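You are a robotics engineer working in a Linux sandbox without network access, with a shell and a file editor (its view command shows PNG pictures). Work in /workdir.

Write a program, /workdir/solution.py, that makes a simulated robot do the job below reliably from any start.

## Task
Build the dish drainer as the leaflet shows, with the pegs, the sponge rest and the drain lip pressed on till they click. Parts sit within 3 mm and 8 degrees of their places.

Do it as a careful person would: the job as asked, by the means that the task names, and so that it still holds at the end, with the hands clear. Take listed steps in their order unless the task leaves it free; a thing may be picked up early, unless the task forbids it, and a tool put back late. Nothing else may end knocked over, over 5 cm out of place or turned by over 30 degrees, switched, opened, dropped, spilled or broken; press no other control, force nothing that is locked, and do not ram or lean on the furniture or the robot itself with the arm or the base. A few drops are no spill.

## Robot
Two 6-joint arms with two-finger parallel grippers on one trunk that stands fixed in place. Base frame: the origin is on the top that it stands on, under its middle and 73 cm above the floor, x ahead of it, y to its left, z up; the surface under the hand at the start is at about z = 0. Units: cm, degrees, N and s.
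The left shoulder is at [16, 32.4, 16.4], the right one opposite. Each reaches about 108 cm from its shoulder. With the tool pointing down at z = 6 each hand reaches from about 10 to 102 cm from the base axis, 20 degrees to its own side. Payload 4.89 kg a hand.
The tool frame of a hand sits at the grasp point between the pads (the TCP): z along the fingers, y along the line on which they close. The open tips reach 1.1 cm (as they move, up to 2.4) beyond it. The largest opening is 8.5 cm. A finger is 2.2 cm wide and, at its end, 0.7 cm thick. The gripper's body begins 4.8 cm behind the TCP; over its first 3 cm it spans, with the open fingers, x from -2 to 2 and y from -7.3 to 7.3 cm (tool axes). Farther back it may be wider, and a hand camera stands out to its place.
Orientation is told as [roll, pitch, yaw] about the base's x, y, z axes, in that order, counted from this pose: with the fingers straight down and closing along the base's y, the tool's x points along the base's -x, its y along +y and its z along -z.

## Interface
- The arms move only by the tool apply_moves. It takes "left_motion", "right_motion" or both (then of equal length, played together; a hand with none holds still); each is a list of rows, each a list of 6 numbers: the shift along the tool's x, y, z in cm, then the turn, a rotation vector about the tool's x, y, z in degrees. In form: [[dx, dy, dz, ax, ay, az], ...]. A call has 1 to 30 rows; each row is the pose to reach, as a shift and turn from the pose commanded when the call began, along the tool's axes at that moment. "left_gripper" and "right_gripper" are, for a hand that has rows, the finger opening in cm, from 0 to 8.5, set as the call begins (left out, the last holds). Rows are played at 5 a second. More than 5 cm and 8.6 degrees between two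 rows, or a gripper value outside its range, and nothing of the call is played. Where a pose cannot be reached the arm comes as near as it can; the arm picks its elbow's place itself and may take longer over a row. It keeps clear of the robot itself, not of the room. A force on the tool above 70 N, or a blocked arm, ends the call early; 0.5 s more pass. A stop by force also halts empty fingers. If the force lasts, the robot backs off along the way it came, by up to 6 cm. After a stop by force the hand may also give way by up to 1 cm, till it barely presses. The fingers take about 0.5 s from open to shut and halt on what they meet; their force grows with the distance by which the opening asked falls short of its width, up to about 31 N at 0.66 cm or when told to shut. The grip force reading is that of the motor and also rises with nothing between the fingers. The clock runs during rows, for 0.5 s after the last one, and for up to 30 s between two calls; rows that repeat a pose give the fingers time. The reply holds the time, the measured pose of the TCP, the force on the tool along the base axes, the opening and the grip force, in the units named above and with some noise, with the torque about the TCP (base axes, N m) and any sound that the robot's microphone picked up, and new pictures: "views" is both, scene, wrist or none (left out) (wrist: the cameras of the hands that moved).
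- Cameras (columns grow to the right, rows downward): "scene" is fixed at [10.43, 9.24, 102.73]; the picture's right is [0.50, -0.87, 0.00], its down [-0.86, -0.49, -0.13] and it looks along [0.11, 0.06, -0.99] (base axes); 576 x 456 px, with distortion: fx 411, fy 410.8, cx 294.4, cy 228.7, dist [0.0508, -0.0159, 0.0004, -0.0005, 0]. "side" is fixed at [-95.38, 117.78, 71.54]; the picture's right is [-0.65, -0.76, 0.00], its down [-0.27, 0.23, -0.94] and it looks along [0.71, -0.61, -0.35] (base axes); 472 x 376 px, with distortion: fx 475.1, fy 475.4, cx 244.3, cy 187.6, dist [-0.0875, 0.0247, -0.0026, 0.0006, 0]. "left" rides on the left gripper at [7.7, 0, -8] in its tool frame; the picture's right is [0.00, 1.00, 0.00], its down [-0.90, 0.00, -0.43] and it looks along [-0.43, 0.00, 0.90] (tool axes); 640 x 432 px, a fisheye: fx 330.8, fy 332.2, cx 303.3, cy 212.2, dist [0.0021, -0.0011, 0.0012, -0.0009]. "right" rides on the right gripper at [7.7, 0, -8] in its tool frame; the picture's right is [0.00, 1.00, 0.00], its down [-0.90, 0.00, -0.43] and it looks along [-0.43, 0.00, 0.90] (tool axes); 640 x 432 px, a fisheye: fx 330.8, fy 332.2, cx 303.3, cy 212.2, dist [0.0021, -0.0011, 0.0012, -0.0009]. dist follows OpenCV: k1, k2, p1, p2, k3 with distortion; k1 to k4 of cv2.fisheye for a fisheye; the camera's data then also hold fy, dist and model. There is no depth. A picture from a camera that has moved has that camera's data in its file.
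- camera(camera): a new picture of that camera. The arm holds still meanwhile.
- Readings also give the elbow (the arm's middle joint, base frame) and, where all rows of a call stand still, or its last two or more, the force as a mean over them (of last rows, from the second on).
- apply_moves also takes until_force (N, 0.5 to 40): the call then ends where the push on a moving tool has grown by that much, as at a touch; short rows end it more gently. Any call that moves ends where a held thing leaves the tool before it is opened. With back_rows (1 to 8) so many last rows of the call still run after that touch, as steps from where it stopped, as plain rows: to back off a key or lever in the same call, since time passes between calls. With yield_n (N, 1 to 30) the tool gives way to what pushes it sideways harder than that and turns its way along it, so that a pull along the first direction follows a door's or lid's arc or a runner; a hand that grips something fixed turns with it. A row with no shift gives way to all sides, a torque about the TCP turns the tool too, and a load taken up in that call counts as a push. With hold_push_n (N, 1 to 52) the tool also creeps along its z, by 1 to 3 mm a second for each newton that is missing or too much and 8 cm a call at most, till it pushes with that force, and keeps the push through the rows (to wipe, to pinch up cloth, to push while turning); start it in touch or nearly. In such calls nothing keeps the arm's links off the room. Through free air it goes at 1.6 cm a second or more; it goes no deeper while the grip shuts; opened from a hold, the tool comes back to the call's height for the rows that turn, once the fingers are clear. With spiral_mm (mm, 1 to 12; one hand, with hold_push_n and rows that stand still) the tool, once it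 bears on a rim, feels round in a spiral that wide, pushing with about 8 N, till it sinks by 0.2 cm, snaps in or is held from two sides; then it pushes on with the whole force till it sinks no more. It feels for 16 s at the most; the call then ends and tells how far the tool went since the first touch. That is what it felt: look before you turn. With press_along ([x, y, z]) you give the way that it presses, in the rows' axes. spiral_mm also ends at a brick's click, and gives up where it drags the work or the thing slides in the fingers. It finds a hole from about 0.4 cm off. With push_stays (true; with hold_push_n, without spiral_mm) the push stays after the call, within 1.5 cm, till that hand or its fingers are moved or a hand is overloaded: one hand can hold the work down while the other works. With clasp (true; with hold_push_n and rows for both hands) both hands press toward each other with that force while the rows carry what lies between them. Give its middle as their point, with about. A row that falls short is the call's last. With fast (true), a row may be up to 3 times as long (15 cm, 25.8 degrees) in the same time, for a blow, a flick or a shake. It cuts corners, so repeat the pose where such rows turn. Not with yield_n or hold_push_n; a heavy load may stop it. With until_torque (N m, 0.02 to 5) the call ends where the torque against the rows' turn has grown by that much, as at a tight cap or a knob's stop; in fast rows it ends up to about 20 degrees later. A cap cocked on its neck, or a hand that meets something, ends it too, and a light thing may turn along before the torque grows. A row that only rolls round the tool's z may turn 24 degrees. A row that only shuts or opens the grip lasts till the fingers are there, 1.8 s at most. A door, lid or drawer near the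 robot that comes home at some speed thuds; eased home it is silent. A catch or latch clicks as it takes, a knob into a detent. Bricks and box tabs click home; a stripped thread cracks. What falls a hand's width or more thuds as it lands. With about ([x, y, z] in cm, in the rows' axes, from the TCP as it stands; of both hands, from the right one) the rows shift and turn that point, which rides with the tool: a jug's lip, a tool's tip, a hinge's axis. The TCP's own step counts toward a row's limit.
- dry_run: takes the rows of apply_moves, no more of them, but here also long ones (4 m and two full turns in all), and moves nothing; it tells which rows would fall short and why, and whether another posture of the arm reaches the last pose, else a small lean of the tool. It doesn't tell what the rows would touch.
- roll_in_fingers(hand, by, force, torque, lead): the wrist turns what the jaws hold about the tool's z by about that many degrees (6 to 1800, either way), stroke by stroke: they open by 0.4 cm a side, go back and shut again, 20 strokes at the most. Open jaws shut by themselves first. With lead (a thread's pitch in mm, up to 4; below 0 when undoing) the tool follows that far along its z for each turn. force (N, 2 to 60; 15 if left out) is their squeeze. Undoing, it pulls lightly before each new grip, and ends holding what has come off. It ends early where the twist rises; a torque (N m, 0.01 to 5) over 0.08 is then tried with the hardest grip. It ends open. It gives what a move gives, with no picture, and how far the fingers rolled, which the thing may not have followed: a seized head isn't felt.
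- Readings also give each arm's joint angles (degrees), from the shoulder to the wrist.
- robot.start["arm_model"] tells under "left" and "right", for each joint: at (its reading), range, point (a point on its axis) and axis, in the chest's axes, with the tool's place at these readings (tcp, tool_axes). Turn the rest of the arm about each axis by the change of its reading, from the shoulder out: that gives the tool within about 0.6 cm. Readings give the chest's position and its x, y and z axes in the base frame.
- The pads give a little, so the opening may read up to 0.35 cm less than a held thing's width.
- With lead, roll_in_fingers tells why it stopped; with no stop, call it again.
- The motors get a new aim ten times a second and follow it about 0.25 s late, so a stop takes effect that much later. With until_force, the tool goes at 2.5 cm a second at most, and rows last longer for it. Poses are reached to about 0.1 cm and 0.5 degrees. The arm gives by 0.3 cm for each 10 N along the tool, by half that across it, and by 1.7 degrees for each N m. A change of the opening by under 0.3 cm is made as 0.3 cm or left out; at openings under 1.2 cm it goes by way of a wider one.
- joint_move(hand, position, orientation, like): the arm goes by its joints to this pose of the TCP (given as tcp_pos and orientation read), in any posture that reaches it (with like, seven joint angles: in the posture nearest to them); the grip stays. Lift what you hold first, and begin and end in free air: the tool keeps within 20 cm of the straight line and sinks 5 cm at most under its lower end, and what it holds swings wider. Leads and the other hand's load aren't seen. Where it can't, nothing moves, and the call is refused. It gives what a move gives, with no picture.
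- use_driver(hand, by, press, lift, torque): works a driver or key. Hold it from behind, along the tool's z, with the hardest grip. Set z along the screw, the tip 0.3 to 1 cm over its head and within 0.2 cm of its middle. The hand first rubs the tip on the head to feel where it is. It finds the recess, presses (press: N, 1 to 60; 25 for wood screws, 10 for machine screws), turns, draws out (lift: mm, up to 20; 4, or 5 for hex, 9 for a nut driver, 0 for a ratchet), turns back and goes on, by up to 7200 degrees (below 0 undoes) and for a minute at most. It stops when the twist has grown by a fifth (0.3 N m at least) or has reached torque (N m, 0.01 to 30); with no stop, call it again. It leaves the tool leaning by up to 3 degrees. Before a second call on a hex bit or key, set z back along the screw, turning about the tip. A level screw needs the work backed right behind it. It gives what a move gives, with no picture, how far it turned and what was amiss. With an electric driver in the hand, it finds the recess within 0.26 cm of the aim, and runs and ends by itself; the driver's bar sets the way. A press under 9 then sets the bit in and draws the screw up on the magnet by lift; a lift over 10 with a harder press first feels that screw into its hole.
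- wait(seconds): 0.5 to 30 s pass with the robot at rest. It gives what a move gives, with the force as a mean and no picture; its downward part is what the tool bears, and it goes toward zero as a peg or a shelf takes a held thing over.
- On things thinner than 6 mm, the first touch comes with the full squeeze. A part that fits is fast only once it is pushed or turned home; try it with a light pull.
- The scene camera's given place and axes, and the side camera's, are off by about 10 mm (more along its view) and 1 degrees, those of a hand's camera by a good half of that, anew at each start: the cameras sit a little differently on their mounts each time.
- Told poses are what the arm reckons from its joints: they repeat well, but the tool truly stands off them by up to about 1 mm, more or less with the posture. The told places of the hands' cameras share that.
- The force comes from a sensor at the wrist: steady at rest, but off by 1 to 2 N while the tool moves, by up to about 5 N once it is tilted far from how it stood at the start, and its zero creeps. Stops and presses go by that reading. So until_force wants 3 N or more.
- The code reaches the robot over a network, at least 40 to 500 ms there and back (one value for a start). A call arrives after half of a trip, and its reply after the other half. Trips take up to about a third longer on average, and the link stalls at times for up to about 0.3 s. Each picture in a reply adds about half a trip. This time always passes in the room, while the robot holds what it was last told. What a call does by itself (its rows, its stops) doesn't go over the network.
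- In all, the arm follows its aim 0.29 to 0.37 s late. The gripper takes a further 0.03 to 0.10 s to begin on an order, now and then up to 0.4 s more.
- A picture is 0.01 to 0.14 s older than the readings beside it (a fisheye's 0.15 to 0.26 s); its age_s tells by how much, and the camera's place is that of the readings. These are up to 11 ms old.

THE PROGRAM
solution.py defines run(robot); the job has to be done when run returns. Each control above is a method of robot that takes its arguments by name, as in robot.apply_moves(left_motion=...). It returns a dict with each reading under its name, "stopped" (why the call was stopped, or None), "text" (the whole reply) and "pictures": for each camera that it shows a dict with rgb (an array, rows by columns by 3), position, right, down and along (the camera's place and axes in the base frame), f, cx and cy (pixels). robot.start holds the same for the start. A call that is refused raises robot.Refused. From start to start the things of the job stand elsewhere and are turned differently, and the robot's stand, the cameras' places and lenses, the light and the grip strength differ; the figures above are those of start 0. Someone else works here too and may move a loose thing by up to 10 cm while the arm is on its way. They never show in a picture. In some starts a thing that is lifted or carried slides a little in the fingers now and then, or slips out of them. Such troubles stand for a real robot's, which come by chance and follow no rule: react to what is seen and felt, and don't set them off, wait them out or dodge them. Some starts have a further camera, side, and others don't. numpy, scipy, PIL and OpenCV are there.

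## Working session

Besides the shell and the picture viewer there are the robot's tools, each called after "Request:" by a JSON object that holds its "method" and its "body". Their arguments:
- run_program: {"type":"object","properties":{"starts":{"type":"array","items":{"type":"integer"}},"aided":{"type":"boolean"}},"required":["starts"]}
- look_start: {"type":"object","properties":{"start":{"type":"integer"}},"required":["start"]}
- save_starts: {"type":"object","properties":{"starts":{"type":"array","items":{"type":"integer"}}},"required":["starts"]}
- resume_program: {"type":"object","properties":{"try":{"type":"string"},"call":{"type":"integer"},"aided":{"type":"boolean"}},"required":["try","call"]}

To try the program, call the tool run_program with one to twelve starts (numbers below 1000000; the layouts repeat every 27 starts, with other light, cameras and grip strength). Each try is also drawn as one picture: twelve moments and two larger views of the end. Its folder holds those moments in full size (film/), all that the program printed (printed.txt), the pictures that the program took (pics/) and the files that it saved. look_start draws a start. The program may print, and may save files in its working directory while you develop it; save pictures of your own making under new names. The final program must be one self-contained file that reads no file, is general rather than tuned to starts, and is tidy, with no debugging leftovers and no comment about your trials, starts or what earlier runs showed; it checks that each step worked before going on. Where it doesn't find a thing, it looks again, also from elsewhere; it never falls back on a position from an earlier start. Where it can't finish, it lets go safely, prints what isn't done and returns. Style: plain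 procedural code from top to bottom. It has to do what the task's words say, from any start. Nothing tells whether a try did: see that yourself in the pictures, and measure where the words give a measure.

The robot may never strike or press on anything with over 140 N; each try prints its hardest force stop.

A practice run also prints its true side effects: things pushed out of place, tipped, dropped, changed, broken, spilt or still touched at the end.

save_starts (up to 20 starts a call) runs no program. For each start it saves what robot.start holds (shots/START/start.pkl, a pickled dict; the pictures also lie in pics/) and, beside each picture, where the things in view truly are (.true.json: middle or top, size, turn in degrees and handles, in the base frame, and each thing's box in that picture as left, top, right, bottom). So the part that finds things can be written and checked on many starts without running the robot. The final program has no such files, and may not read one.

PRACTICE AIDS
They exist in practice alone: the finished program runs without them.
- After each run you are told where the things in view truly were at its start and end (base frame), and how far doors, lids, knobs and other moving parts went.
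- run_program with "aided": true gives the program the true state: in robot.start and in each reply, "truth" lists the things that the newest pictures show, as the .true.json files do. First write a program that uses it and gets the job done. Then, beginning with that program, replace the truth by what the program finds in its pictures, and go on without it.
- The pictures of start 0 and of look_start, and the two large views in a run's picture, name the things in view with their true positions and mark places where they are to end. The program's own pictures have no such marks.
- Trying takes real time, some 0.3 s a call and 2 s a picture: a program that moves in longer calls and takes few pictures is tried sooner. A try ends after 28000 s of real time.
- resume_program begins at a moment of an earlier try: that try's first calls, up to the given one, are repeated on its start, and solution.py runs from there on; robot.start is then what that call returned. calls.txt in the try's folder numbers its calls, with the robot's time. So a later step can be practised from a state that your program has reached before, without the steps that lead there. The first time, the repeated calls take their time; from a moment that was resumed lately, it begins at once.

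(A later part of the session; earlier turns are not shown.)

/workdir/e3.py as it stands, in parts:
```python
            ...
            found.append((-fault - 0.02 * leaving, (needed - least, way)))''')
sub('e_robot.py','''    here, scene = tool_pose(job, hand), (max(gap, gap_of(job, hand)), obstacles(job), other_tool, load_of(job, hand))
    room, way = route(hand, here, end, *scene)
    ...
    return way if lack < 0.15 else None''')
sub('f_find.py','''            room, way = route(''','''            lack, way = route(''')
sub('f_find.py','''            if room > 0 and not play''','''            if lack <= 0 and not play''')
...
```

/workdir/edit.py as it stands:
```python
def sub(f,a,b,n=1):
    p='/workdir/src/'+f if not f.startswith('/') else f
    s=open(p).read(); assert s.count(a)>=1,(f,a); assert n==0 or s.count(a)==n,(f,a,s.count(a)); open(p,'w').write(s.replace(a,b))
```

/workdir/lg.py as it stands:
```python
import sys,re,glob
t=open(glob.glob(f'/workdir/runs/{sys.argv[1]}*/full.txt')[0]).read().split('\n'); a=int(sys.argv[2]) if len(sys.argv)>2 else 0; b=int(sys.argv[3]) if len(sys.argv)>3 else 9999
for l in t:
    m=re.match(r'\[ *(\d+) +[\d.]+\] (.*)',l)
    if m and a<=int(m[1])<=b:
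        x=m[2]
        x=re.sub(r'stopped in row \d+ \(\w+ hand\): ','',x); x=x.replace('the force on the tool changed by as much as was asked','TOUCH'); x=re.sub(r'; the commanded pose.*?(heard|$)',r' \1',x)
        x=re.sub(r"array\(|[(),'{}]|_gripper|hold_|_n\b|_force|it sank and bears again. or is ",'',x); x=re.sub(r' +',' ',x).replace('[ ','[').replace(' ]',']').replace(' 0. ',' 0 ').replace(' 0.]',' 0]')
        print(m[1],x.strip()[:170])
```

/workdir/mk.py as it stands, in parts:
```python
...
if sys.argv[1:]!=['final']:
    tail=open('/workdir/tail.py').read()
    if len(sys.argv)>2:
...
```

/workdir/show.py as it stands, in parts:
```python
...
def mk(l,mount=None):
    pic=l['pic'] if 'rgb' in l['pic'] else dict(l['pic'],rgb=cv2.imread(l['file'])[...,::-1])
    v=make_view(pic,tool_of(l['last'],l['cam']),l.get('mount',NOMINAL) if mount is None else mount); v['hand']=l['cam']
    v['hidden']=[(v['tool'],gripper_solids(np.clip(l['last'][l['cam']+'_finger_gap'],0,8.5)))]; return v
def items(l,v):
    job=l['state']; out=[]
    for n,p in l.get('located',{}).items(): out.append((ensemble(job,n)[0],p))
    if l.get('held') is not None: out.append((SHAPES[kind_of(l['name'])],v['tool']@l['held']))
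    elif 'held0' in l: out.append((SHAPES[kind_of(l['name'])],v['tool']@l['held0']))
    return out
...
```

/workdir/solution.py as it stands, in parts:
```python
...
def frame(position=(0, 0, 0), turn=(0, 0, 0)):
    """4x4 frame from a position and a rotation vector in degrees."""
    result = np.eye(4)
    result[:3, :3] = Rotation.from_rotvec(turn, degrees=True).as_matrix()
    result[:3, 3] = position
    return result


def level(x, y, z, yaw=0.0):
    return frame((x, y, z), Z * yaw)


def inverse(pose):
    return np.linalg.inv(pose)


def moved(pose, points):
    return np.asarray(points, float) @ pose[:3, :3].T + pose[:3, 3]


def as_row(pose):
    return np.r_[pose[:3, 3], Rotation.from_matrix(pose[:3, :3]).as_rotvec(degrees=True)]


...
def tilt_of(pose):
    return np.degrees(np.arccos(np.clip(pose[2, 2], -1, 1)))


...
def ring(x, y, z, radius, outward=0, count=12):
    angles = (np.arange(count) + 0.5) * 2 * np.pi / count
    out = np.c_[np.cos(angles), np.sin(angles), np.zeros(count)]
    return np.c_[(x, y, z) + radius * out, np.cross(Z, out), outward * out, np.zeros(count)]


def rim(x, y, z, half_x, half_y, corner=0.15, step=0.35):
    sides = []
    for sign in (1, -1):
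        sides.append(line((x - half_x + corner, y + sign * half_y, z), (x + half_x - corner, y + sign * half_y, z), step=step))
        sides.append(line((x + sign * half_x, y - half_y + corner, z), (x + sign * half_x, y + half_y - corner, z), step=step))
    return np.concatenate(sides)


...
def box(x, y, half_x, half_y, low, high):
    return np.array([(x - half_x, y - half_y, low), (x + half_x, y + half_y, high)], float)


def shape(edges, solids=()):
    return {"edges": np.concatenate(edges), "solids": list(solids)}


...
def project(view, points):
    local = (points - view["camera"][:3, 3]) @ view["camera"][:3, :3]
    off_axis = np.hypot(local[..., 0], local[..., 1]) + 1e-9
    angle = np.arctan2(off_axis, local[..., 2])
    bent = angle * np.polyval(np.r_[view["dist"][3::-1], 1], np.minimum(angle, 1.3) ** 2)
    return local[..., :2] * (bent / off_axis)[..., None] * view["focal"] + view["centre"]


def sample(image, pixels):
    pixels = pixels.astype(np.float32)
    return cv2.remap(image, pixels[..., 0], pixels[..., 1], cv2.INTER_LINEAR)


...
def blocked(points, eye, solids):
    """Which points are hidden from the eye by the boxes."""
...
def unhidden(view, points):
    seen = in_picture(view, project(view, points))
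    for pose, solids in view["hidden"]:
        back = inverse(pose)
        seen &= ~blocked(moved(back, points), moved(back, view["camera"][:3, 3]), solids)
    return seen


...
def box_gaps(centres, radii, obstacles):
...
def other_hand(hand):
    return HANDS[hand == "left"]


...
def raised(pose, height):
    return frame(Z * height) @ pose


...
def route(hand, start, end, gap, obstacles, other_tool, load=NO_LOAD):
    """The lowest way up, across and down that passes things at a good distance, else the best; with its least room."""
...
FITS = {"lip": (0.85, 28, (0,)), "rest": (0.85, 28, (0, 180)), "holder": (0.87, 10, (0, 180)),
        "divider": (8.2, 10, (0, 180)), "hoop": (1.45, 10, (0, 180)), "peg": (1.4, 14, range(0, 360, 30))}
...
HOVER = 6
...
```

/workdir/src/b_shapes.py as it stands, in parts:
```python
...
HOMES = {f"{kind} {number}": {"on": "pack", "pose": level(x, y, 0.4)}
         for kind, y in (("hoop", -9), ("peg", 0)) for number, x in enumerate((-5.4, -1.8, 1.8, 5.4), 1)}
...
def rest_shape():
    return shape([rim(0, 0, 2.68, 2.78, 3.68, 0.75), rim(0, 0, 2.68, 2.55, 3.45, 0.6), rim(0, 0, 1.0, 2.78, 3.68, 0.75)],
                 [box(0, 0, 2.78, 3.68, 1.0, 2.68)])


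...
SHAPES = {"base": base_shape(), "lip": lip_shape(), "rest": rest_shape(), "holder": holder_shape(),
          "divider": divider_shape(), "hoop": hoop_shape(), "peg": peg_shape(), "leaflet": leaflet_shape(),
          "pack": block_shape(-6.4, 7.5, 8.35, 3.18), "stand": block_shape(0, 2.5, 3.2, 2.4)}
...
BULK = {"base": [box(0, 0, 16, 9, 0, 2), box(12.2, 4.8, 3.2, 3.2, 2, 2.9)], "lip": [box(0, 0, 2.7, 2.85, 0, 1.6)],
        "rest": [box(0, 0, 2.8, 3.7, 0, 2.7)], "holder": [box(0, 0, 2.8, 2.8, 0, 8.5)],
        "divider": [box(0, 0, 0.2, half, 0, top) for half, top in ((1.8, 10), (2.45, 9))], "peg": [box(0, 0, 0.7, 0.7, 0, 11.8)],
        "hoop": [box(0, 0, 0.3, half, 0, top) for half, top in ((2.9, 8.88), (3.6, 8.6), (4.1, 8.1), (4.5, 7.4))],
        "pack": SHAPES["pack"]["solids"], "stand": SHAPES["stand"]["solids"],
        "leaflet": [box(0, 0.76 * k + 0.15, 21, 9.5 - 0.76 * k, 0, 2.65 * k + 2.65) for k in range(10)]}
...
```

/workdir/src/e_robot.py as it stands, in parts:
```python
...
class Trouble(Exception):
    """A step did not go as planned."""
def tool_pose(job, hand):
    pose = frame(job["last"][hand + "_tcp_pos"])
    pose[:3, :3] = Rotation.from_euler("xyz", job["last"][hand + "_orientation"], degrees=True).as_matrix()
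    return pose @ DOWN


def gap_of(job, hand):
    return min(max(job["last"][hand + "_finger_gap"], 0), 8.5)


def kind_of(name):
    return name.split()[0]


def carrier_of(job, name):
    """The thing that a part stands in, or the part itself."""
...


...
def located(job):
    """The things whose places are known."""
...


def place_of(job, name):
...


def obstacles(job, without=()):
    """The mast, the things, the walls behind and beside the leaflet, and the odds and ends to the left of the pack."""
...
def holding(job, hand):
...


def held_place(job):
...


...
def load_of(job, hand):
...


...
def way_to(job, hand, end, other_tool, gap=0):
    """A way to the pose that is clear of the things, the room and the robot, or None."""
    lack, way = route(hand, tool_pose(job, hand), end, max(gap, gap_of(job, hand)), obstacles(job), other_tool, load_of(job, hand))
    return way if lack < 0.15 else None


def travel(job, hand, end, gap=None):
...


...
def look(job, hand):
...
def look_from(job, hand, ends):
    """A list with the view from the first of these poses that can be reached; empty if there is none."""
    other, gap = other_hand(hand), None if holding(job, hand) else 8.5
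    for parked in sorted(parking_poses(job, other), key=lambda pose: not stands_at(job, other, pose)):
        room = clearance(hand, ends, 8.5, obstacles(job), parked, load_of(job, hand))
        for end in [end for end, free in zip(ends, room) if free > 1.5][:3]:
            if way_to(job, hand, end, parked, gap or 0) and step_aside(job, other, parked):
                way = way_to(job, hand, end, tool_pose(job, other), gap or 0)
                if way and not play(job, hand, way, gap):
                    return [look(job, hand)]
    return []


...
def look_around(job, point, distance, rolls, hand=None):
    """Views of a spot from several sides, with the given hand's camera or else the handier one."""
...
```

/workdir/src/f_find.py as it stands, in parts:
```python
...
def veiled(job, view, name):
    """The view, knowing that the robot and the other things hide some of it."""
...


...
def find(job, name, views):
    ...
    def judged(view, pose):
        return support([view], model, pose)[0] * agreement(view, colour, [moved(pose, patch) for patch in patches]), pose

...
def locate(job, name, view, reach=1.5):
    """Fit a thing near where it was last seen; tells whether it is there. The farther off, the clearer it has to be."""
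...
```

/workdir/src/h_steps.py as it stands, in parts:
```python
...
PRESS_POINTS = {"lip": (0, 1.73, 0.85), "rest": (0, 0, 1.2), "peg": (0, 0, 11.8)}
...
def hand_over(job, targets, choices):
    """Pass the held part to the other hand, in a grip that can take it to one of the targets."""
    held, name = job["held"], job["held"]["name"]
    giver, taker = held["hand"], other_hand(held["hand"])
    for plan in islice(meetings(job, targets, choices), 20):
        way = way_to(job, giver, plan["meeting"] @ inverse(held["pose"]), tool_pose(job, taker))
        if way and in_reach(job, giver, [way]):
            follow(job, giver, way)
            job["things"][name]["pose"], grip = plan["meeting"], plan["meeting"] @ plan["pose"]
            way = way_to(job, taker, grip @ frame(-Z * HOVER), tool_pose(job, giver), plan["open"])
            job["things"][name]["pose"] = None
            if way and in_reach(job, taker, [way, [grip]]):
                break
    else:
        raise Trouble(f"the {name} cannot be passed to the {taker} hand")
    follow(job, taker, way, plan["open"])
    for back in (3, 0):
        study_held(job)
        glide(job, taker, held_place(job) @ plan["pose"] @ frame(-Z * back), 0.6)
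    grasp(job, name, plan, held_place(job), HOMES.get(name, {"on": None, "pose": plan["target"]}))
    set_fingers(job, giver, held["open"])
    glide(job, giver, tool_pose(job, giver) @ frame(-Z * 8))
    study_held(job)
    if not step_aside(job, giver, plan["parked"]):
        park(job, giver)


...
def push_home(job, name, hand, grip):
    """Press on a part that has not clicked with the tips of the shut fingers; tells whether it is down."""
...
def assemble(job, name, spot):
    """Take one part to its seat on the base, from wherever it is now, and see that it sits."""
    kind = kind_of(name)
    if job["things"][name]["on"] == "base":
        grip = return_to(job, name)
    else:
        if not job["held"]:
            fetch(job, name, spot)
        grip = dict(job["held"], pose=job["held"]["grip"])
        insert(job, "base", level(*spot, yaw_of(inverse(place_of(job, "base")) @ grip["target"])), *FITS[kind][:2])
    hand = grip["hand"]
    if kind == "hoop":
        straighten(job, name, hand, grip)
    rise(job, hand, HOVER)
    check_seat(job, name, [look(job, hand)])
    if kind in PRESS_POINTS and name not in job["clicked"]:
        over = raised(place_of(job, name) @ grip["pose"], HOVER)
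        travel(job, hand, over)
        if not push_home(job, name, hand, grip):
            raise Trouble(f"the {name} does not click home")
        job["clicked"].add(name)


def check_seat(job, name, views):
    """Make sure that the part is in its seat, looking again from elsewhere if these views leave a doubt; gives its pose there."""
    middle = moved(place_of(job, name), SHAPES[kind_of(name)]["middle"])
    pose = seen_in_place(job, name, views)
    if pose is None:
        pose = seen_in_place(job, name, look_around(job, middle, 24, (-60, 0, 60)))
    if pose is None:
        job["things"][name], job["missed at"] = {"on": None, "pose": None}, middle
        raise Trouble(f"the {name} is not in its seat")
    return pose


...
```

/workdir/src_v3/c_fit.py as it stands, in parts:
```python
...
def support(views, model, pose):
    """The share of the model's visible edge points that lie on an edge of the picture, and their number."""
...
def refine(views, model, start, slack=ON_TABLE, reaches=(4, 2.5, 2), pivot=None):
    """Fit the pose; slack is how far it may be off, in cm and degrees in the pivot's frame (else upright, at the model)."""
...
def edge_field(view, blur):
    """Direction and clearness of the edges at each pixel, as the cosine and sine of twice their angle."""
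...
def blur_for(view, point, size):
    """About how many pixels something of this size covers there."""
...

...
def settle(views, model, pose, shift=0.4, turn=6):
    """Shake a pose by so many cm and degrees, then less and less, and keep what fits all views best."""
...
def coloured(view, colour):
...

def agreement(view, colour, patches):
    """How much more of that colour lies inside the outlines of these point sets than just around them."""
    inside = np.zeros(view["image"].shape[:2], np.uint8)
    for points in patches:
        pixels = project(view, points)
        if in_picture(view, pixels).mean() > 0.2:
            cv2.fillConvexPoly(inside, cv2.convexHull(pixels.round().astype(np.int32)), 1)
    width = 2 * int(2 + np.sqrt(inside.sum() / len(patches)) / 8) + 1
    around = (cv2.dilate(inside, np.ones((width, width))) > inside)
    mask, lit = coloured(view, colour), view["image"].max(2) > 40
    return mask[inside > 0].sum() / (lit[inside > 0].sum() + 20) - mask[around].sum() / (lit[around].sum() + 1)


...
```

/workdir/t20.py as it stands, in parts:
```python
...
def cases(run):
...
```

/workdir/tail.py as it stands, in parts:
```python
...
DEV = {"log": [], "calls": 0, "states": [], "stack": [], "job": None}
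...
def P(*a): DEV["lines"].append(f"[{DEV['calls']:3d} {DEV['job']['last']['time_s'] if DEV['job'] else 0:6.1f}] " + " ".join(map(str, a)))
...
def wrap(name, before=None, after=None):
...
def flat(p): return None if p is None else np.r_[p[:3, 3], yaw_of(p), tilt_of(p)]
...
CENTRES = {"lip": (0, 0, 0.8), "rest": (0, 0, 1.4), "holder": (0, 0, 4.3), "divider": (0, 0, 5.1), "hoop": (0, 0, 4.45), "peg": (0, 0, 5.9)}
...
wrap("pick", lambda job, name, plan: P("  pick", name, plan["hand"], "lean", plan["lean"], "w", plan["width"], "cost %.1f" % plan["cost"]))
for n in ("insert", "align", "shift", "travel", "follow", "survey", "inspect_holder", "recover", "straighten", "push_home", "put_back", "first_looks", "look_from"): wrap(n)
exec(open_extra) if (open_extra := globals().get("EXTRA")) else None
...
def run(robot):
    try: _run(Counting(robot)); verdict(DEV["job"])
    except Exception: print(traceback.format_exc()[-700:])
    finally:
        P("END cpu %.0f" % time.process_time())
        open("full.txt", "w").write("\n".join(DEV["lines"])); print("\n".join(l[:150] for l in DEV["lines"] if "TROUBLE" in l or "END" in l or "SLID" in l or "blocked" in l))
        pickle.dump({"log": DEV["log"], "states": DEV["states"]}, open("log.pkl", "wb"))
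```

View /workdir/v/a.png

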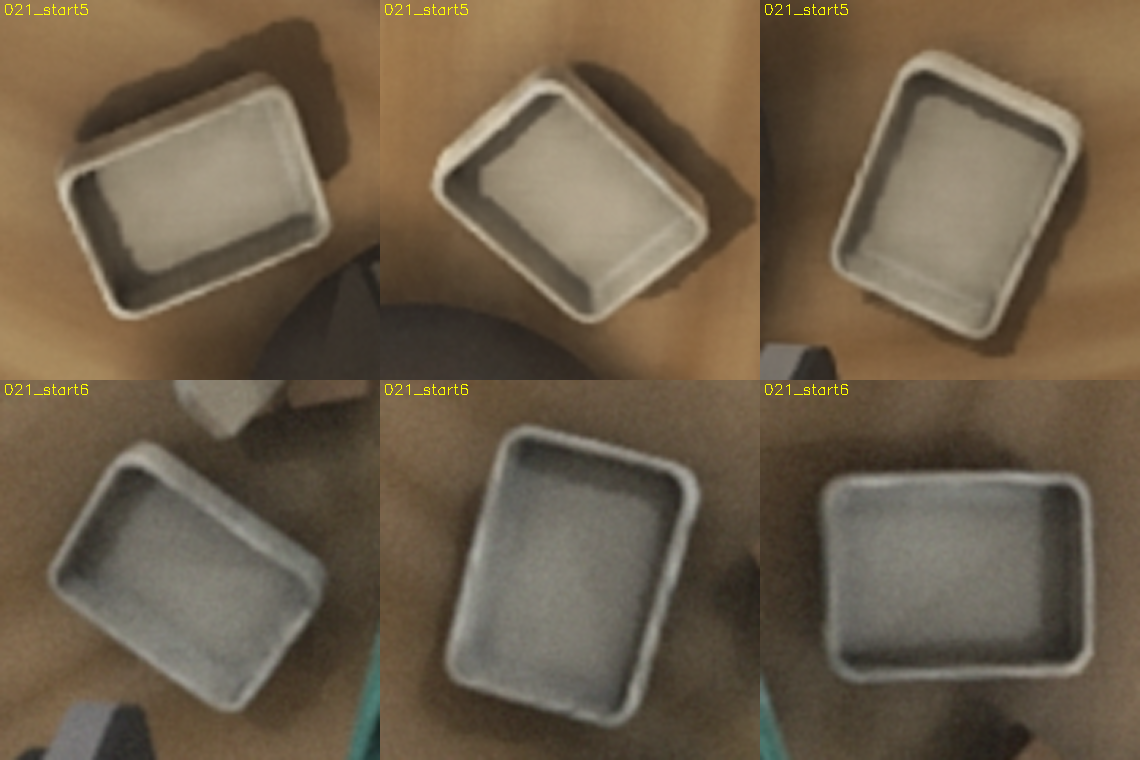

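```bash
cd /workdir; rm src/f_fallen.py.new; cat > src/g_lost.py <<'EOF'


# ---------------------------------------------------------------- seeing whether a part is in place, and finding one that is not

# How far a part in its seat may be off, along and about its own axes.
IN_SEAT = dict.fromkeys(("lip", "rest", "holder", "peg"), (0.1, 0.1, 0.3, 2, 2, 1))
IN_SEAT.update(dict.fromkeys(("hoop", "divider"), (0.05, 0.02, 0.02, 0.1, 2, 0.3)))
COLOURS = {"peg": "teal", "holder": "teal", "lip": "orange", "rest": "pale", "divider": "pale"}
CELL, SIDE, PAD, LEVELS = 0.5, 84, 13, 10


def patch_of(kind):
    points = SHAPES[kind]["edges"][:, :3]
    return points[points[:, 2] > (10.1 if kind == "peg" else -1)]


def clearness(views, kind, pose):
    """How clearly the views show a part in this pose, by its edges and its colour."""
    fit = support(views, SHAPES[kind], pose)[0]
    if kind not in COLOURS:
        return fit
    return fit * min(1, 2 * max(colour_shares(view, COLOURS[kind], [moved(pose, patch_of(kind))])[0] for view in views))


def sitting(job, name, view):
    """How clearly the picture shows the part in its seat, and its pose there, counted from the seat."""
    view, seat, kind = veiled(job, view, name), place_of(job, name), kind_of(name)
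    poses = [refine([view], SHAPES[kind], seat @ frame(turn=Y * lean), IN_SEAT[kind], (8, 5, 3, 2), seat)
             for lean in (np.arange(-4.5, 4.6, 1.5) if kind == "hoop" else [0])]
    return best_of((clearness([view], kind, pose), inverse(seat) @ pose) for pose in poses)


def seen_in_place(job, name, views):
    """The part's pose, counted from its seat, if one of the views shows it there; else None."""
    fit, pose = best_of(sitting(job, name, view) for view in views if locate(job, carrier_of(job, name), view))
    return pose if fit > 0.42 else None


def evidence(job, views, grid, colour):
    """For each point of the grid: how well a line through it follows the pictures' edges (a form on its direction), and its colour."""
    forms, tinted, seeing = 0, 0, 0
    for view in views:
        pixels, seen = project(view, grid), unhidden(view, grid)
        rates = np.stack([project(view, grid + 0.05 * axis) - pixels for axis in (X, Y, Z)], -1)
        rates /= np.linalg.norm(rates, axis=(-1, -2), keepdims=True)
        cosine, sine = np.moveaxis(sample(edge_field(view, blur_for(view, grid.mean((0, 1)), 0.35)), pixels), -1, 0) * seen
        field = np.moveaxis([[-cosine, -sine], [-sine, cosine]], (0, 1), (-2, -1))
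        forms = forms + 2 * rates.swapaxes(-1, -2) @ field @ rates
        tinted = tinted + seen * (sample(cv2.blur(coloured(view, colour).astype(np.float32), (5, 5)), pixels) if colour else 1)
        seeing = seeing + seen
    known = np.concatenate([moved(place_of(job, name), SHAPES[kind_of(name)]["edges"][:, :3]) for name in located(job)])
    new = cKDTree(known).query(grid, distance_upper_bound=0.6)[0] > 1
    cells = np.c_[forms.reshape(-1, 9) / len(views), (tinted / np.maximum(seeing, 2)).ravel() ** 3].T * new.ravel()
    return cells.astype(np.float32)


def attitudes(kind):
    """All the ways in which a part can lie, coarsely, with its middle over the origin and its lowest point at z = 0."""
    model = SHAPES[kind]
    for tip, yaw in product(range(0, 181, 15), range(0, 360, 12)):
        for spin in np.arange(0, 360 / len(FITS[kind][2]), 15 / (np.sin(np.radians(tip)) + 1e-3)):
            pose = frame(turn=Z * yaw) @ frame(turn=Y * tip) @ frame(turn=Z * spin)
            yield frame(-moved(pose, model["middle"]) * (1, 1, 0) - Z * moved(pose, model["edges"][:, :3])[:, 2].min()) @ pose


def rests(job, name, pose):
    """Whether the part in this pose touches the table or a thing, and is not sunk into the table."""
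    edges = SHAPES[kind_of(name)]["edges"]
    points, radii = moved(pose, edges[:, :3]), np.abs(edges[:, 9])
    lowest = (points[:, 2] - radii).min()
    return lowest > -0.45 and min(lowest, box_gaps(points[None], radii, obstacles(job, [name])[1:])[0]) < 0.45


def hunt(job, name, views, spot):
    """The best match for a part that lies anyhow near that spot, as (merit, pose)."""
    kind, views = kind_of(name), [veiled(job, view, name) for view in views]
    model, patch, eye = SHAPES[kind], patch_of(kind), np.mean([view["camera"][:3, 3] for view in views], 0) - spot
    z, y, x = np.mgrid[:LEVELS + 2 * PAD, :SIDE, :SIDE] * CELL
    grid = np.stack([x + spot[0] - SIDE * CELL / 2, y + spot[1] - SIDE * CELL / 2, z + 0.25], -1).reshape(-1, SIDE, 3)
    cells, stride, margin = evidence(job, views, grid, COLOURS.get(kind)), (1, SIDE, SIDE * SIDE), PAD * (1 + SIDE)
    inner = (np.abs(grid - spot)[..., :2].max(-1) < (SIDE / 2 - PAD) * CELL).ravel()[:LEVELS * SIDE * SIDE]
    edges, tints = RANDOM.permutation(model["edges"])[:90], (patch.mean(0) + RANDOM.permutation(patch)[:6]) / 2
    found = []
    for pose in attitudes(kind):
        shown = edges[~blocked(edges[:, :3], moved(inverse(pose), eye), model["solids"] * (kind != "hoop"))][:36]
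        starts = (moved(pose, np.r_[shown[:, :3], tints]) / CELL).round().astype(int) @ stride + margin
        scores = np.zeros(len(inner), np.float32)
        for start, tangent in zip(starts, (shown[:, 3:6] @ pose[:3, :3].T).astype(np.float32)):
            scores += np.outer(tangent, tangent).ravel() @ cells[:9, start:start + len(inner)]
        scores *= 0.3 + np.mean([cells[9, start:start + len(inner)] for start in starts[len(shown):]], 0)
        scores = np.roll(scores, margin) * inner / max(len(shown), 24)
        found.append((scores.max(), frame(grid.reshape(-1, 3)[scores.argmax()]) @ pose))
    chosen = []
    for _, pose in sorted(found, key=lambda item: -item[0]):
        points = moved(pose, edges[:, :3])
        if len(chosen) < 10 and all(cKDTree(moved(other, model["edges"][:, :3])).query(points)[0].mean() > 0.5 for other in chosen):
            chosen.append(pose)
    fitted = [settle(views, model, pose) for pose in chosen]
    return best_of((clearness(views, kind, pose) * (1 if rests(job, name, pose) else 0.6), pose) for pose in fitted)


def find_fallen(job, name, spot, near):
    """Look for a lost part: in its seat and in its slot if these are close by, then ever farther round that point."""
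    middle, near = SHAPES[kind_of(name)]["middle"], near * (1, 1, 0)
    for thing in [{"on": "base", "pose": level(*spot)}] + [dict(home) for key, home in HOMES.items() if key == name]:
        job["things"][name] = thing
        point = moved(place_of(job, name), middle)
        if np.linalg.norm((point - near)[:2]) < 16 and seen_in_place(job, name, look_around(job, point, 24, (-60, 0, 60))) is not None:
            return
    job["things"][name] = {"on": None, "pose": None}
    tiles = [near + (x, y, 0) for x, y in product(np.arange(-4, 5) * 19, repeat=2) if 6 < near[0] + x < 66 and abs(near[1] + y) < 64]
    for tile in sorted(tiles, key=lambda tile: np.linalg.norm(tile - near))[:16]:
        for distance, needed in ((32, 0.3), (25, 0.42), (22, 0.55)):
            views = look_around(job, tile, distance, (-70, 0, 70))
            merit, pose = hunt(job, name, views, tile) if len(views) > 1 else (0, None)
            if merit < needed:
                break
            tile = moved(pose, middle) * (1, 1, 0)
            if distance < 30 and merit > 0.55:
                job["things"][name]["pose"] = pose
                return
    raise Trouble(f"the {name} is nowhere to be seen")
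EOF
python - <<'EOF'
from edit import sub
sub('b_shapes.py','''    return shape([rim(0, 0, 2.68, 2.78, 3.68, 0.75), rim(0, 0, 2.68, 2.55, 3.45, 0.6), rim(0, 0, 1.0, 2.78, 3.68, 0.75)],
                 [box(0, 0, 2.78, 3.68, 1.0, 2.68)])''','''    feet = [ring(0, y, 0, 0.6, count=4) for y in (2, -2)]
    return shape(feet + [rim(0, 0, 2.68, 2.78, 3.68, 0.75), rim(0, 0, 2.68, 2.55, 3.45, 0.6), rim(0, 0, 1.0, 2.78, 3.68, 0.75)],
                 [box(0, 0, 2.78, 3.68, 1.0, 2.68)])''')
sub('c_fit.py','''def agreement(view, colour, patches):
    """How much more of that colour lies inside the outlines of these point sets than just around them."""''','''def colour_shares(view, colour, patches):
    """How much of that colour lies inside the outlines of these point sets, and how much just around them."""''')
sub('c_fit.py','''(lit[inside > 0].sum() + 20) - mask[around]''','''(lit[inside > 0].sum() + 20), mask[around]''')
sub('f_find.py','''        return support([view], model, pose)[0] * agreement(view, colour, [moved(pose, patch) for patch in patches]), pose''',
'''        inside, around = colour_shares(view, colour, [moved(pose, patch) for patch in patches])
        return support([view], model, pose)[0] * (inside - around), pose''')
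sub('e_robot.py','''    lack, way = route(hand, tool_pose(job, hand), end, max(gap, gap_of(job, hand)), obstacles(job), other_tool, load_of(job, hand))
''','''    things = obstacles(job)
    if holding(job, other_hand(hand)):
        things.append((other_tool @ job["held"]["pose"], BULK[kind_of(job["held"]["name"])]))
    lack, way = route(hand, tool_pose(job, hand), end, max(gap, gap_of(job, hand)), things, other_tool, load_of(job, hand))
''')
sub('h_steps.py','''            job["things"][name]["pose"], grip = plan["meeting"], plan["meeting"] @ plan["pose"]
''','''            grip = plan["meeting"] @ plan["pose"]
''')
sub('h_steps.py','''            job["things"][name]["pose"] = None
            if way and''','''            if way and''')
sub('h_steps.py','''    check_seat(job, name, [look(job, hand)])
    if kind in PRESS_POINTS and name not in job["clicked"]:
        over = raised(place_of(job, name) @ grip["pose"], HOVER)
        travel(job, hand, over)
        if not push_home(job, name, hand, grip):
            raise Trouble(f"the {name} does not click home")
        job["clicked"].add(name)
''','''    if kind in PRESS_POINTS and name not in job["clicked"] and push_home(job, name, hand, grip):
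        job["clicked"].add(name)
    check_seat(job, name, [look(job, hand)])
    if kind in PRESS_POINTS and name not in job["clicked"]:
        raise Trouble(f"the {name} does not click home")
''')
sub('h_steps.py','''        job["things"][name], job["missed at"] = {"on": None, "pose": None}, middle
''','''        job["things"][name], job["missed at"] = {"on": None, "pose": None}, middle
        job["clicked"].discard(name)
''')
EOF
cat > t21.py <<'EOF'
from t20 import *
def errs(kind,pose,T):
    m=moved(pose,dict(lip=(0,0,.8),rest=(0,0,1.4),holder=(0,0,4.3),divider=(0,0,5.1),hoop=(0,0,4.45),peg=(0,0,5.9))[kind])
    c=[t for t in T if t['name'].endswith(kind)]
    if not c: return 99,0
    t=min(c,key=lambda t:np.linalg.norm(t['centre']-m)); return np.linalg.norm(t['centre']-m), t['tilt']
_best=best_of; LAST=[]
def best_of(found):
    found=list(found); LAST[:]=found; return _best(found)
if __name__=='__main__':
  for run in sys.argv[1:]:
    known={}; out=[]
    for n,ls in cases(run).items():
        job=ls[0]['state']; job['things'].update(known); T=[t for l in ls for t in l['truth']]; t0=time.time()
        best=hunt(job,n,[mk(l) for l in ls],ls[0]['place'][:3,3]*(1,1,0))
        k=kind_of(n); e=errs(k,best[1],T)
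        if e[0]<1: known[n]={'on':None,'pose':best[1]}
        print(run[9:],n,'%.0fs'%(time.time()-t0),'best %.2f err %.2f tilt %.0f/%d |'%(best[0],e[0],tilt_of(best[1]),e[1]),' '.join('%.0f%s'%(100*r[0],'*' if errs(k,r[1],T)[0]<.5 else '') for r in LAST),flush=True)
        out.append((n,best[1]))
    pickle.dump(out,open(f'v/{run}.pkl','wb'))
EOF
python - <<'EOF'
from edit import sub
sub('/workdir/tail.py','''for n in ("insert", "align", "shift", "travel", "follow", "survey", "inspect_holder", "recover", "straighten", "push_home", "put_back", "first_looks", "look_from"): wrap(n)''',
'''wrap("hunt", after=lambda r, job, name, views, spot: P("  hunt", name, spot, "%.2f" % r[0], flat(r[1]), "mid", moved(r[1], CENTRES[kind_of(name)]), "true", [(t["centre"], t["tilt"]) for t in DEV.get("truth", []) if t["name"].endswith(kind_of(name)) and np.linalg.norm(t["centre"] - moved(r[1], CENTRES[kind_of(name)])) < 6]))
def after_study(r, job):
    k = kind_of(job["held"]["name"]); m = moved(held_place(job), CENTRES[k]); P("  study", as_row(job["held"]["pose"] @ job["held"]["grip"]), "true-mid", [(t["centre"] - m, t["tilt"]) for t in DEV.get("truth", []) if t["name"].endswith(k) and np.linalg.norm(t["centre"] - m) < 3], "tilt %.1f" % tilt_of(held_place(job)))
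wrap("study_held", after=after_study)
for n in ("recover", "find_fallen", "take_lying", "hand_over", "shift", "put_back", "push_home", "review", "aim_anew", "let_go", "return_to"): wrap(n, (lambda n: lambda *a: P("  >>", n, "STEP" if n in ("take_lying", "shift", "put_back", "push_home", "return_to") else "", "cpu %.0f" % time.process_time()))(n))
for n in ("insert", "align", "travel", "follow", "survey", "inspect_holder", "straighten", "first_looks", "look_from", "check_seat", "fetch"): wrap(n)''')
sub('/workdir/tail.py','''"SLID" in l or''','''"STEP" in l or''')
EOF
python mk.py && (python t21.py 021_start5 021_start19 > o1.txt 2>&1 &) ; (python t21.py 021_start6 021_start20 > o2.txt 2>&1 &) ; sleep 1; wc -l solution.py
```

```text
1881 solution.py
```

Request:
{"method": "run_program", "body": {"starts": [1,16,17], "aided": true}}

```text
start 1: the program ran to its end; ended at 880 s after 316 calls; force stops 0; side effects: none; picture: runs/022_start1/film.png
truly, at the start (base frame, cm): drainer base middle [31.9, 15.8, 1.5], turned -89.0 degrees; plate hoop middle [32.7, 49.0, 4.8], turned -95.0 degrees; plate hoop middle [32.4, 45.4, 4.8], turned -95.0 degrees; plate hoop middle [32.1, 41.8, 4.8], turned -95.0 degrees; plate hoop middle [31.8, 38.2, 4.8], turned -95.0 degrees; cutlery holder middle [13.5, 11.0, 4.3], turned 23.0 degrees; cutlery divider middle [39.7, -15.8, 5.4], turned -57.0 degrees; bottle peg middle [41.7, 48.2, 6.3], turned 85.0 degrees; bottle peg middle [41.4, 44.6, 6.3], turned 85.0 degrees; bottle peg middle [41.1, 41.0, 6.3], turned 85.0 degrees; bottle peg middle [40.8, 37.4, 6.3], turned 85.0 degrees; sponge rest middle [35.8, -5.1, 1.4], turned -85.0 degrees; drain lip middle [15.5, -24.0, 0.8], turned -164.0 degrees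; filter housing middle [34.0, 87.5, 6.2], turned 90.0 degrees; drainer leaflet middle [56.2, 10.4, 13.3], turned -91.0 degrees; filter housing middle [34.0, 78.7, 6.2], turned 90.0 degrees
truly, at the end (base frame, cm): drainer base middle [31.9, 15.8, 1.5], turned -89.0 degrees; plate hoop middle [33.4, 19.4, 5.0], turned -90.0 degrees; plate hoop middle [33.3, 22.8, 5.0], turned -89.0 degrees; plate hoop middle [33.2, 26.2, 5.0], turned -89.0 degrees; plate hoop middle [33.3, 29.6, 5.0], turned -90.0 degrees; cutlery holder middle [36.8, 3.6, 6.3], turned 91.0 degrees; cutlery divider middle [36.8, 3.6, 7.4], turned -89.0 degrees; bottle peg middle [36.5, 10.0, 6.5], turned 1.0 degrees; bottle peg middle [36.4, 15.5, 6.5], turned 32.0 degrees; bottle peg middle [28.0, 9.9, 6.5], turned 0.0 degrees; bottle peg middle [27.9, 15.4, 6.5], turned 32.0 degrees; sponge rest middle [27.5, 3.5, 3.4], turned -89.0 degrees; drain lip middle [22.5, 24.4, 2.8], turned -89.0 degrees
The dish drainer is built.
[ 50  227.2]   >> shift STEP cpu 144
[316  879.9] END mm li1 re1 ho1 di1 ho1 ho0 ho0 ho1 pe1 pe0 pe1 pe0
[316  879.9] END cpu 185

start 16: the program ran to its end; ended at 825 s after 313 calls; force stops 0; side effects: none; picture: runs/022_start16/film.png
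truly, at the start (base frame, cm): drainer base middle [29.2, 10.9, 1.5], turned -94.0 degrees; plate hoop middle [26.6, 43.7, 4.8], turned -86.0 degrees; plate hoop middle [26.9, 40.1, 4.8], turned -86.0 degrees; plate hoop middle [27.1, 36.6, 4.8], turned -86.0 degrees; plate hoop middle [27.4, 33.0, 4.8], turned -86.0 degrees; cutlery holder middle [36.6, -14.1, 4.3], turned -152.0 degrees; cutlery divider middle [33.1, -25.6, 5.4], turned -115.0 degrees; bottle peg middle [35.6, 44.4, 6.3], turned 94.0 degrees; bottle peg middle [35.9, 40.8, 6.3], turned 94.0 degrees; bottle peg middle [36.1, 37.2, 6.3], turned 94.0 degrees; bottle peg middle [36.4, 33.6, 6.3], turned 94.0 degrees; sponge rest middle [21.3, -12.4, 1.4], turned 120.0 degrees; drain lip middle [11.1, -27.6, 0.8], turned -13.0 degrees; drainer leaflet middle [56.3, 11.7, 13.3], turned -91.0 degrees; slotted block middle [33.1, -25.6, 1.2], turned -115.0 degrees; packing block middle [29.6, 38.5, 1.6], turned -86.0 degrees
truly, at the end (base frame, cm): drainer base middle [29.2, 10.9, 1.5], turned -94.0 degrees; plate hoop middle [31.0, 14.4, 5.0], turned 86.0 degrees; plate hoop middle [31.3, 17.8, 5.0], turned 86.0 degrees; plate hoop middle [31.5, 21.1, 5.0], turned 86.0 degrees; plate hoop middle [31.8, 24.5, 5.0], turned -94.0 degrees; cutlery holder middle [33.1, -1.6, 6.3], turned -94.0 degrees; cutlery divider middle [33.1, -1.6, 7.4], turned -94.0 degrees; bottle peg middle [33.3, 4.7, 6.5], turned 25.0 degrees; bottle peg middle [33.7, 10.2, 6.5], turned 25.0 degrees; bottle peg middle [24.8, 5.4, 6.5], turned 25.0 degrees; bottle peg middle [25.3, 10.9, 6.5], turned -5.0 degrees; sponge rest middle [23.8, -1.0, 3.4], turned 86.0 degrees; drain lip middle [20.7, 20.3, 2.8], turned -95.0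 degrees
The dish drainer is built.
[ 50  195.0]   >> shift STEP cpu 127
[313  824.8] END mm li1 re1 ho0 di0 ho2 ho1 ho1 ho1 pe1 pe1 pe1 pe0
[313  824.8] END cpu 213

start 17: the program ran to its end; ended at 1107 s after 375 calls; force stops 0; side effects: none; picture: runs/022_start17/film.png
truly, at the start (base frame, cm): drainer base middle [24.1, 4.7, 1.5], turned -6.0 degrees; plate hoop middle [23.8, 36.1, 4.8], turned -88.0 degrees; plate hoop middle [24.0, 32.5, 4.8], turned -88.0 degrees; plate hoop middle [24.1, 28.9, 4.8], turned -88.0 degrees; plate hoop middle [24.3, 25.3, 4.8], turned -88.0 degrees; cutlery holder middle [19.1, -15.6, 4.3], turned -32.0 degrees; cutlery divider middle [46.1, -22.7, 5.4], turned -87.0 degrees; bottle peg middle [32.8, 36.5, 6.3], turned 92.0 degrees; bottle peg middle [33.0, 32.9, 6.3], turned 92.0 degrees; bottle peg middle [33.1, 29.3, 6.3], turned 92.0 degrees; bottle peg middle [33.3, 25.7, 6.3], turned 92.0 degrees; sponge rest middle [34.7, -14.9, 1.4], turned 139.0 degrees; drain lip middle [45.3, -41.6, 0.8], turned -108.0 degrees; drainer leaflet middle [54.1, 5.6, 13.3], turned -94.0 degrees; slotted block middle [46.1, -22.7, 1.2], turned -87.0 degrees; packing block middle [26.6, 30.8, 1.6], turned -88.0 degrees
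truly, at the end (base frame, cm): drainer base middle [24.0, 4.7, 1.5], turned -6.0 degrees; plate hoop middle [20.5, 6.5, 5.0], turned 174.0 degrees; plate hoop middle [17.2, 7.0, 5.0], turned 174.0 degrees; plate hoop middle [13.8, 7.2, 5.0], turned 174.0 degrees; plate hoop middle [10.4, 7.6, 5.0], turned 174.0 degrees; cutlery holder middle [36.7, 8.3, 6.3], turned -6.0 degrees; cutlery divider middle [36.7, 8.3, 7.4], turned -6.0 degrees; bottle peg middle [29.4, 0.1, 6.5], turned -7.0 degrees; bottle peg middle [23.9, 0.6, 6.5], turned 23.0 degrees; bottle peg middle [30.2, 8.6, 6.5], turned 114.0 degrees; bottle peg middle [24.8, 9.1, 6.5], turned 114.0 degrees; sponge rest middle [35.6, -1.0, 3.4], turned 174.0 degrees; drain lip middle [14.4, -3.6, 2.8], turned -6.0 degrees
The dish drainer is built.
[136  491.3] TROUBLE holder in insert the holder does not go in
[145  515.3]   >> put_back STEP cpu 129
[375 1106.5] END mm li1 re2 ho1 di1 ho0 ho1 ho1 ho1 pe1 pe1 pe0 pe1
[375 1106.5] END cpu 166
```

```bash
cd /workdir; cp -r src src_v4; cat o1.txt o2.txt | cut -c1-150; python lg.py 022_start17 78 175 | cut -c1-150
```

```text
5 rest 22s best 0.79 err 0.07 tilt 1/0 | 
5 holder 22s best 0.80 err 0.10 tilt 0/0 | 
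5 divider 22s best 0.80 err 0.09 tilt 110/112 | 
5 hoop 1 21s best 0.40 err 14.02 tilt 109/0 | 
5 peg 1 9s best 0.81 err 0.11 tilt 107/106 | 
5 hoop 2 21s best 0.45 err 20.45 tilt 89/0 | 
5 peg 2 9s best 0.84 err 0.16 tilt 1/0 | 
5 hoop 3 20s best 0.62 err 0.23 tilt 76/76 | 
5 peg 3 10s best 0.75 err 0.26 tilt 105/106 | 
19 lip 114s best 0.84 err 0.03 tilt 2/0 | 
19 rest 25s best 0.66 err 0.14 tilt 1/0 | 
19 holder 28s best 0.74 err 0.03 tilt 178/0 | 
19 divider 25s best 0.87 err 0.18 tilt 112/113 | 
19 hoop 1 22s best 0.50 err 0.31 tilt 94/97 | 
19 peg 1 11s best 0.84 err 0.07 tilt 0/0 | 
19 hoop 2 34s best 0.59 err 0.20 tilt 83/85 | 
19 peg 2 23s best 0.00 err 13.42 tilt 88/0 | 
19 hoop 3 49s best 0.58 err 0.20 tilt 84/85 | 
19 peg 3 15s best 0.68 err 0.31 tilt 101/99 | 
6 lip 37s best 0.53 err 0.59 tilt 167/33 | 
6 rest 22s best 0.70 err 0.97 tilt 164/0 | 
6 holder 23s best 0.85 err 0.16 tilt 158/21 | 
6 divider 22s best 0.87 err 0.15 tilt 96/93 | 
6 hoop 1 22s best 0.67 err 0.12 tilt 90/90 | 
6 peg 1 10s best 0.80 err 0.15 tilt 111/111 | 
6 hoop 2 22s best 0.68 err 0.14 tilt 88/90 | 
6 peg 2 34s best 0.66 err 0.04 tilt 88/89 | 
6 hoop 3 78s best 0.81 err 0.15 tilt 95/94 | 
6 peg 3 12s best 0.77 err 0.31 tilt 97/96 | 
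20 holder 27s best 0.81 err 0.31 tilt 178/0 | 
20 divider 27s best 0.89 err 0.17 tilt 90/90 | 
78 locate holder True [19.07 -15.55 0 57.6 0] moved [0.12 -0.03 -0.75] sup 0.64 177
78 ribs -38
78 ribs 5
78 locate holder True [19.04 -15.5 0 57.52 0] moved [0.03 0.05 -0.08] sup 0.78 156
78 ribs -1
78 ribs 48
80 pick holder right lean 0 w 5.6 cost 3.4
82 locate holder True [19.11 -15.55 0 148.56 0] moved [-0.09 0 1.04] sup 0.66 177
84 r until: 6 p [19.14 -15.57 8.29] F [-0.38 0.5 -0.39] gap 7.14 |
85 locate holder True [19.14 -15.56 0 147.93 0] moved [-0.03 -0.01 -0.63] sup 0.67 177
86 r right: 0.0 p [19.15 -15.57 8.32] F [-1.14 -0.05 0.89] gap 5.62 |
89 held [0.03 0.01 0.04 -0.33 -0.62 0.33] tip [-0.06 0.05 0.04] sup 0.66 177
89 TRUE-prior tool axes [0.05 -0.03 -0.06] tilt 0 prior tilt 0.1
89 locate base True [24.08 4.75 0 -6.16 0] moved [0.01 0.02 -0.08] sup 0.94 157
92 r until: 4 p [36.71 8.2 11.16] F [-0.5 1.4 0.2] gap 5.62 | TOUCH
93 r push: 10 spiral_mm: 3 p [36.78 8.46 10.91] F [-0.31 1.25 6.91] gap 5.62 |
95 held [-0.04 0.01 -0.04 0.48 3.02 -0.19] tip [0.4 -0.06 -0.05] sup 0.60 177
95 TRUE-prior tool axes [0.25 -0.09 -0.15] tilt 5 prior tilt 0.8 SLID
95 locate base True [24.07 4.7 0 -6.16 0] moved [-0.01 -0.05 -0.01] sup 0.92 149
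98 r until: 4 p [36.84 8.13 11.07] F [0.1 0.7 0.5] gap 5.62 | TOUCH
99 r push: 10 spiral_mm: 3 p [36.73 8.29 10.83] F [-0.36 1.21 7.05] gap 5.62 |
101 held [-0.06 0.01 -0.04 0.22 2.82 -0.1] tip [0.35 -0.02 -0.06] sup 0.64 177
101 TRUE-prior tool axes [0.2 -0.05 -0.14] tilt 6 prior tilt 1.7 SLID
101 locate base True [24.1 4.69 0 -6.15 0] moved [0.03 -0.01 0.02] sup 0.90 153
104 r until: 4 p [36.82 8.44 11.21] F [-0.8 1.6 0.1] gap 5.62 | TOUCH
105 r push: 10 spiral_mm: 3 p [36.73 8.24 10.75] F [0.22 1.34 6.99] gap 5.62 |
107 held [-0.13 -0. -0.03 -0.01 4.91 -0.11] tip [0.57 -0. -0.12] sup 0.63 177
107 TRUE-prior tool axes [0.31 0 -0.19] tilt 7 prior tilt 0.7 SLID
107 locate base True [24.08 4.7 0 -6.27 0] moved [-0.02 0.01 -0.12] sup 0.90 148
110 r until: 4 p [36.68 7.64 11.0] F [-1.5 1.2 0.6] gap 5.62 | TOUCH
111 r push: 10 spiral_mm: 3 p [36.68 7.71 10.86] F [-0.2 0.83 6.89] gap 5.62 |
113 held [-0.08 -0. -0.02 -0.12 2.74 0.05] tip [0.31 0.01 -0.09] sup 0.63 177
113 TRUE-prior tool axes [0.21 0 -0.11] tilt 4 prior tilt 0.4 SLID
113 locate base True [24.1 4.68 0 -6.26 0] moved [0.03 -0.02 0.01] sup 0.88 145
116 r until: 4 p [36.89 8.46 11.09] F [-1.1 0.7 0.3] gap 5.62 | TOUCH
117 r push: 10 spiral_mm: 3 p [36.78 8.52 11.06] F [-0.87 -0.07 6.98] gap 5.62 |
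119 held [-0.06 -0. 0.02 -0.04 0.54 0.02] tip [0.02 0.01 0] sup 0.63 177
119 TRUE-prior tool axes [0.08 -0.08 -0.08] tilt 1 prior tilt 0.2
119 locate base True [24.05 4.69 0 -6.24 0] moved [-0.05 0.01 0.02] sup 0.93 129
122 r until: 4 p [36.64 7.15 11.01] F [-0.6 0.0 0.5] gap 5.62 | TOUCH
123 r push: 10 spiral_mm: 3 p [36.6 7.31 10.93] F [-1.56 0.74 7.02] gap 5.62 |
125 held [-0.06 -0.01 -0.02 -0.29 2.42 0.09] tip [0.28 0.04 -0.09] sup 0.68 177
125 TRUE-prior tool axes [0.14 0.02 -0.12] tilt 2 prior tilt 1.1
125 locate base True [23.95 4.7 0 -6.02 0] moved [-0.09 -0. 0.23] sup 0.89 136
128 r until: 4 p [36.7 8.8 11.01] F [-0.7 0.9 1.3] gap 5.62 | TOUCH
129 r push: 10 spiral_mm: 3 p [36.57 8.87 10.99] F [-1.07 -0.18 6.83] gap 5.62 |
131 held [-0.02 -0. 0.01 -0.05 -0.37 0.04] tip [-0.07 0.01 0.02] sup 0.66 177
131 TRUE-prior tool axes [0.01 -0.02 -0.07] tilt 1 prior tilt 0.9
131 locate base True [23.94 4.71 0 -6.02 0] moved [-0.01 0.01 -0.01] sup 0.91 114
134 r until: 4 p [36.53 6.92 11.0] F [-0.7 0.9 0.5] gap 5.62 | TOUCH
135 r push: 10 spiral_mm: 3 p [36.4 6.95 10.92] F [-1.2 0.15 6.89] gap 5.62 |
136 TROUBLE holder in insert the holder does not go in
136 >> recover cpu 123
139 find base 0.00 None
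145 find base 0.79 [23.96 4.69 0 -6.04 0]
145 >> put_back STEP cpu 129
147 r until: 4 p [18.98 -15.94 8.14] F [-0.6 0.6 -0.2] gap 5.62 | TOUCH
149 ===== holder cpu 129
154 locate holder True [19.01 -15.69 0 147.81 0] moved [0.05 0.18 -0.12] sup 0.62 177
154 ribs 10
154 ribs -39
154 locate holder True [18.98 -15.62 0 147.35 0] moved [0.06 -0.05 -0.46] sup 0.68 154
154 ribs 32
154 ribs -1
156 pick holder right lean 0 w 5.6 cost 3.4
158 locate holder True [19.07 -15.65 0 148.3 0] moved [-0.09 -0.02 0.95] sup 0.65 177
160 r until: 6 p [19.1 -15.62 8.21] F [0.15 0.34 -0.53] gap 7.1 |
161 locate holder True [19.09 -15.67 0 147.72 0] moved [-0.03 0 -0.57] sup 0.69 177
162 r right: 0.0 p [19.09 -15.61 8.24] F [-0.22 -0.06 -0.02] gap 5.62 |
165 held [-0.02 0.01 0.05 -0.19 0.18 0.23] tip [0.01 0.04 0.05] sup 0.67 177
165 TRUE-prior tool axes [0.04 -0.02 0.04] tilt 0 prior tilt 0.2
165 locate base True [23.96 4.72 0 -6. 0] moved [-0. 0.02 0.05] sup 0.93 155
168 r until: 4 p [36.65 8.19 11.16] F [-0.5 0.3 0.3] gap 5.62 | TOUCH
169 r push: 10 spiral_mm: 3 p [36.64 8.37 10.87] F [0.26 0.78 6.93] gap 5.62 |
171 held [-0.05 0.01 -0.02 0.45 3.38 -0.07] tip [0.43 -0.06 -0.04] sup 0.76 177
171 TRUE-prior tool axes [0.26 -0.1 -0.07] tilt 4 prior tilt 0.8 SLID
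171 locate base True [23.94 4.7 0 -6.07 0] moved [-0.02 -0.02 -0.07] sup 0.92 147
174 r until: 4 p [36.54 8.12 11.16] F [-0.6 0.1 1.0] gap 5.62 | TOUCH
175 r push: 10 spiral_mm: 3 p [36.68 8.31 10.92] F [-0.31 1.15 7.26] gap 5.62 |
```

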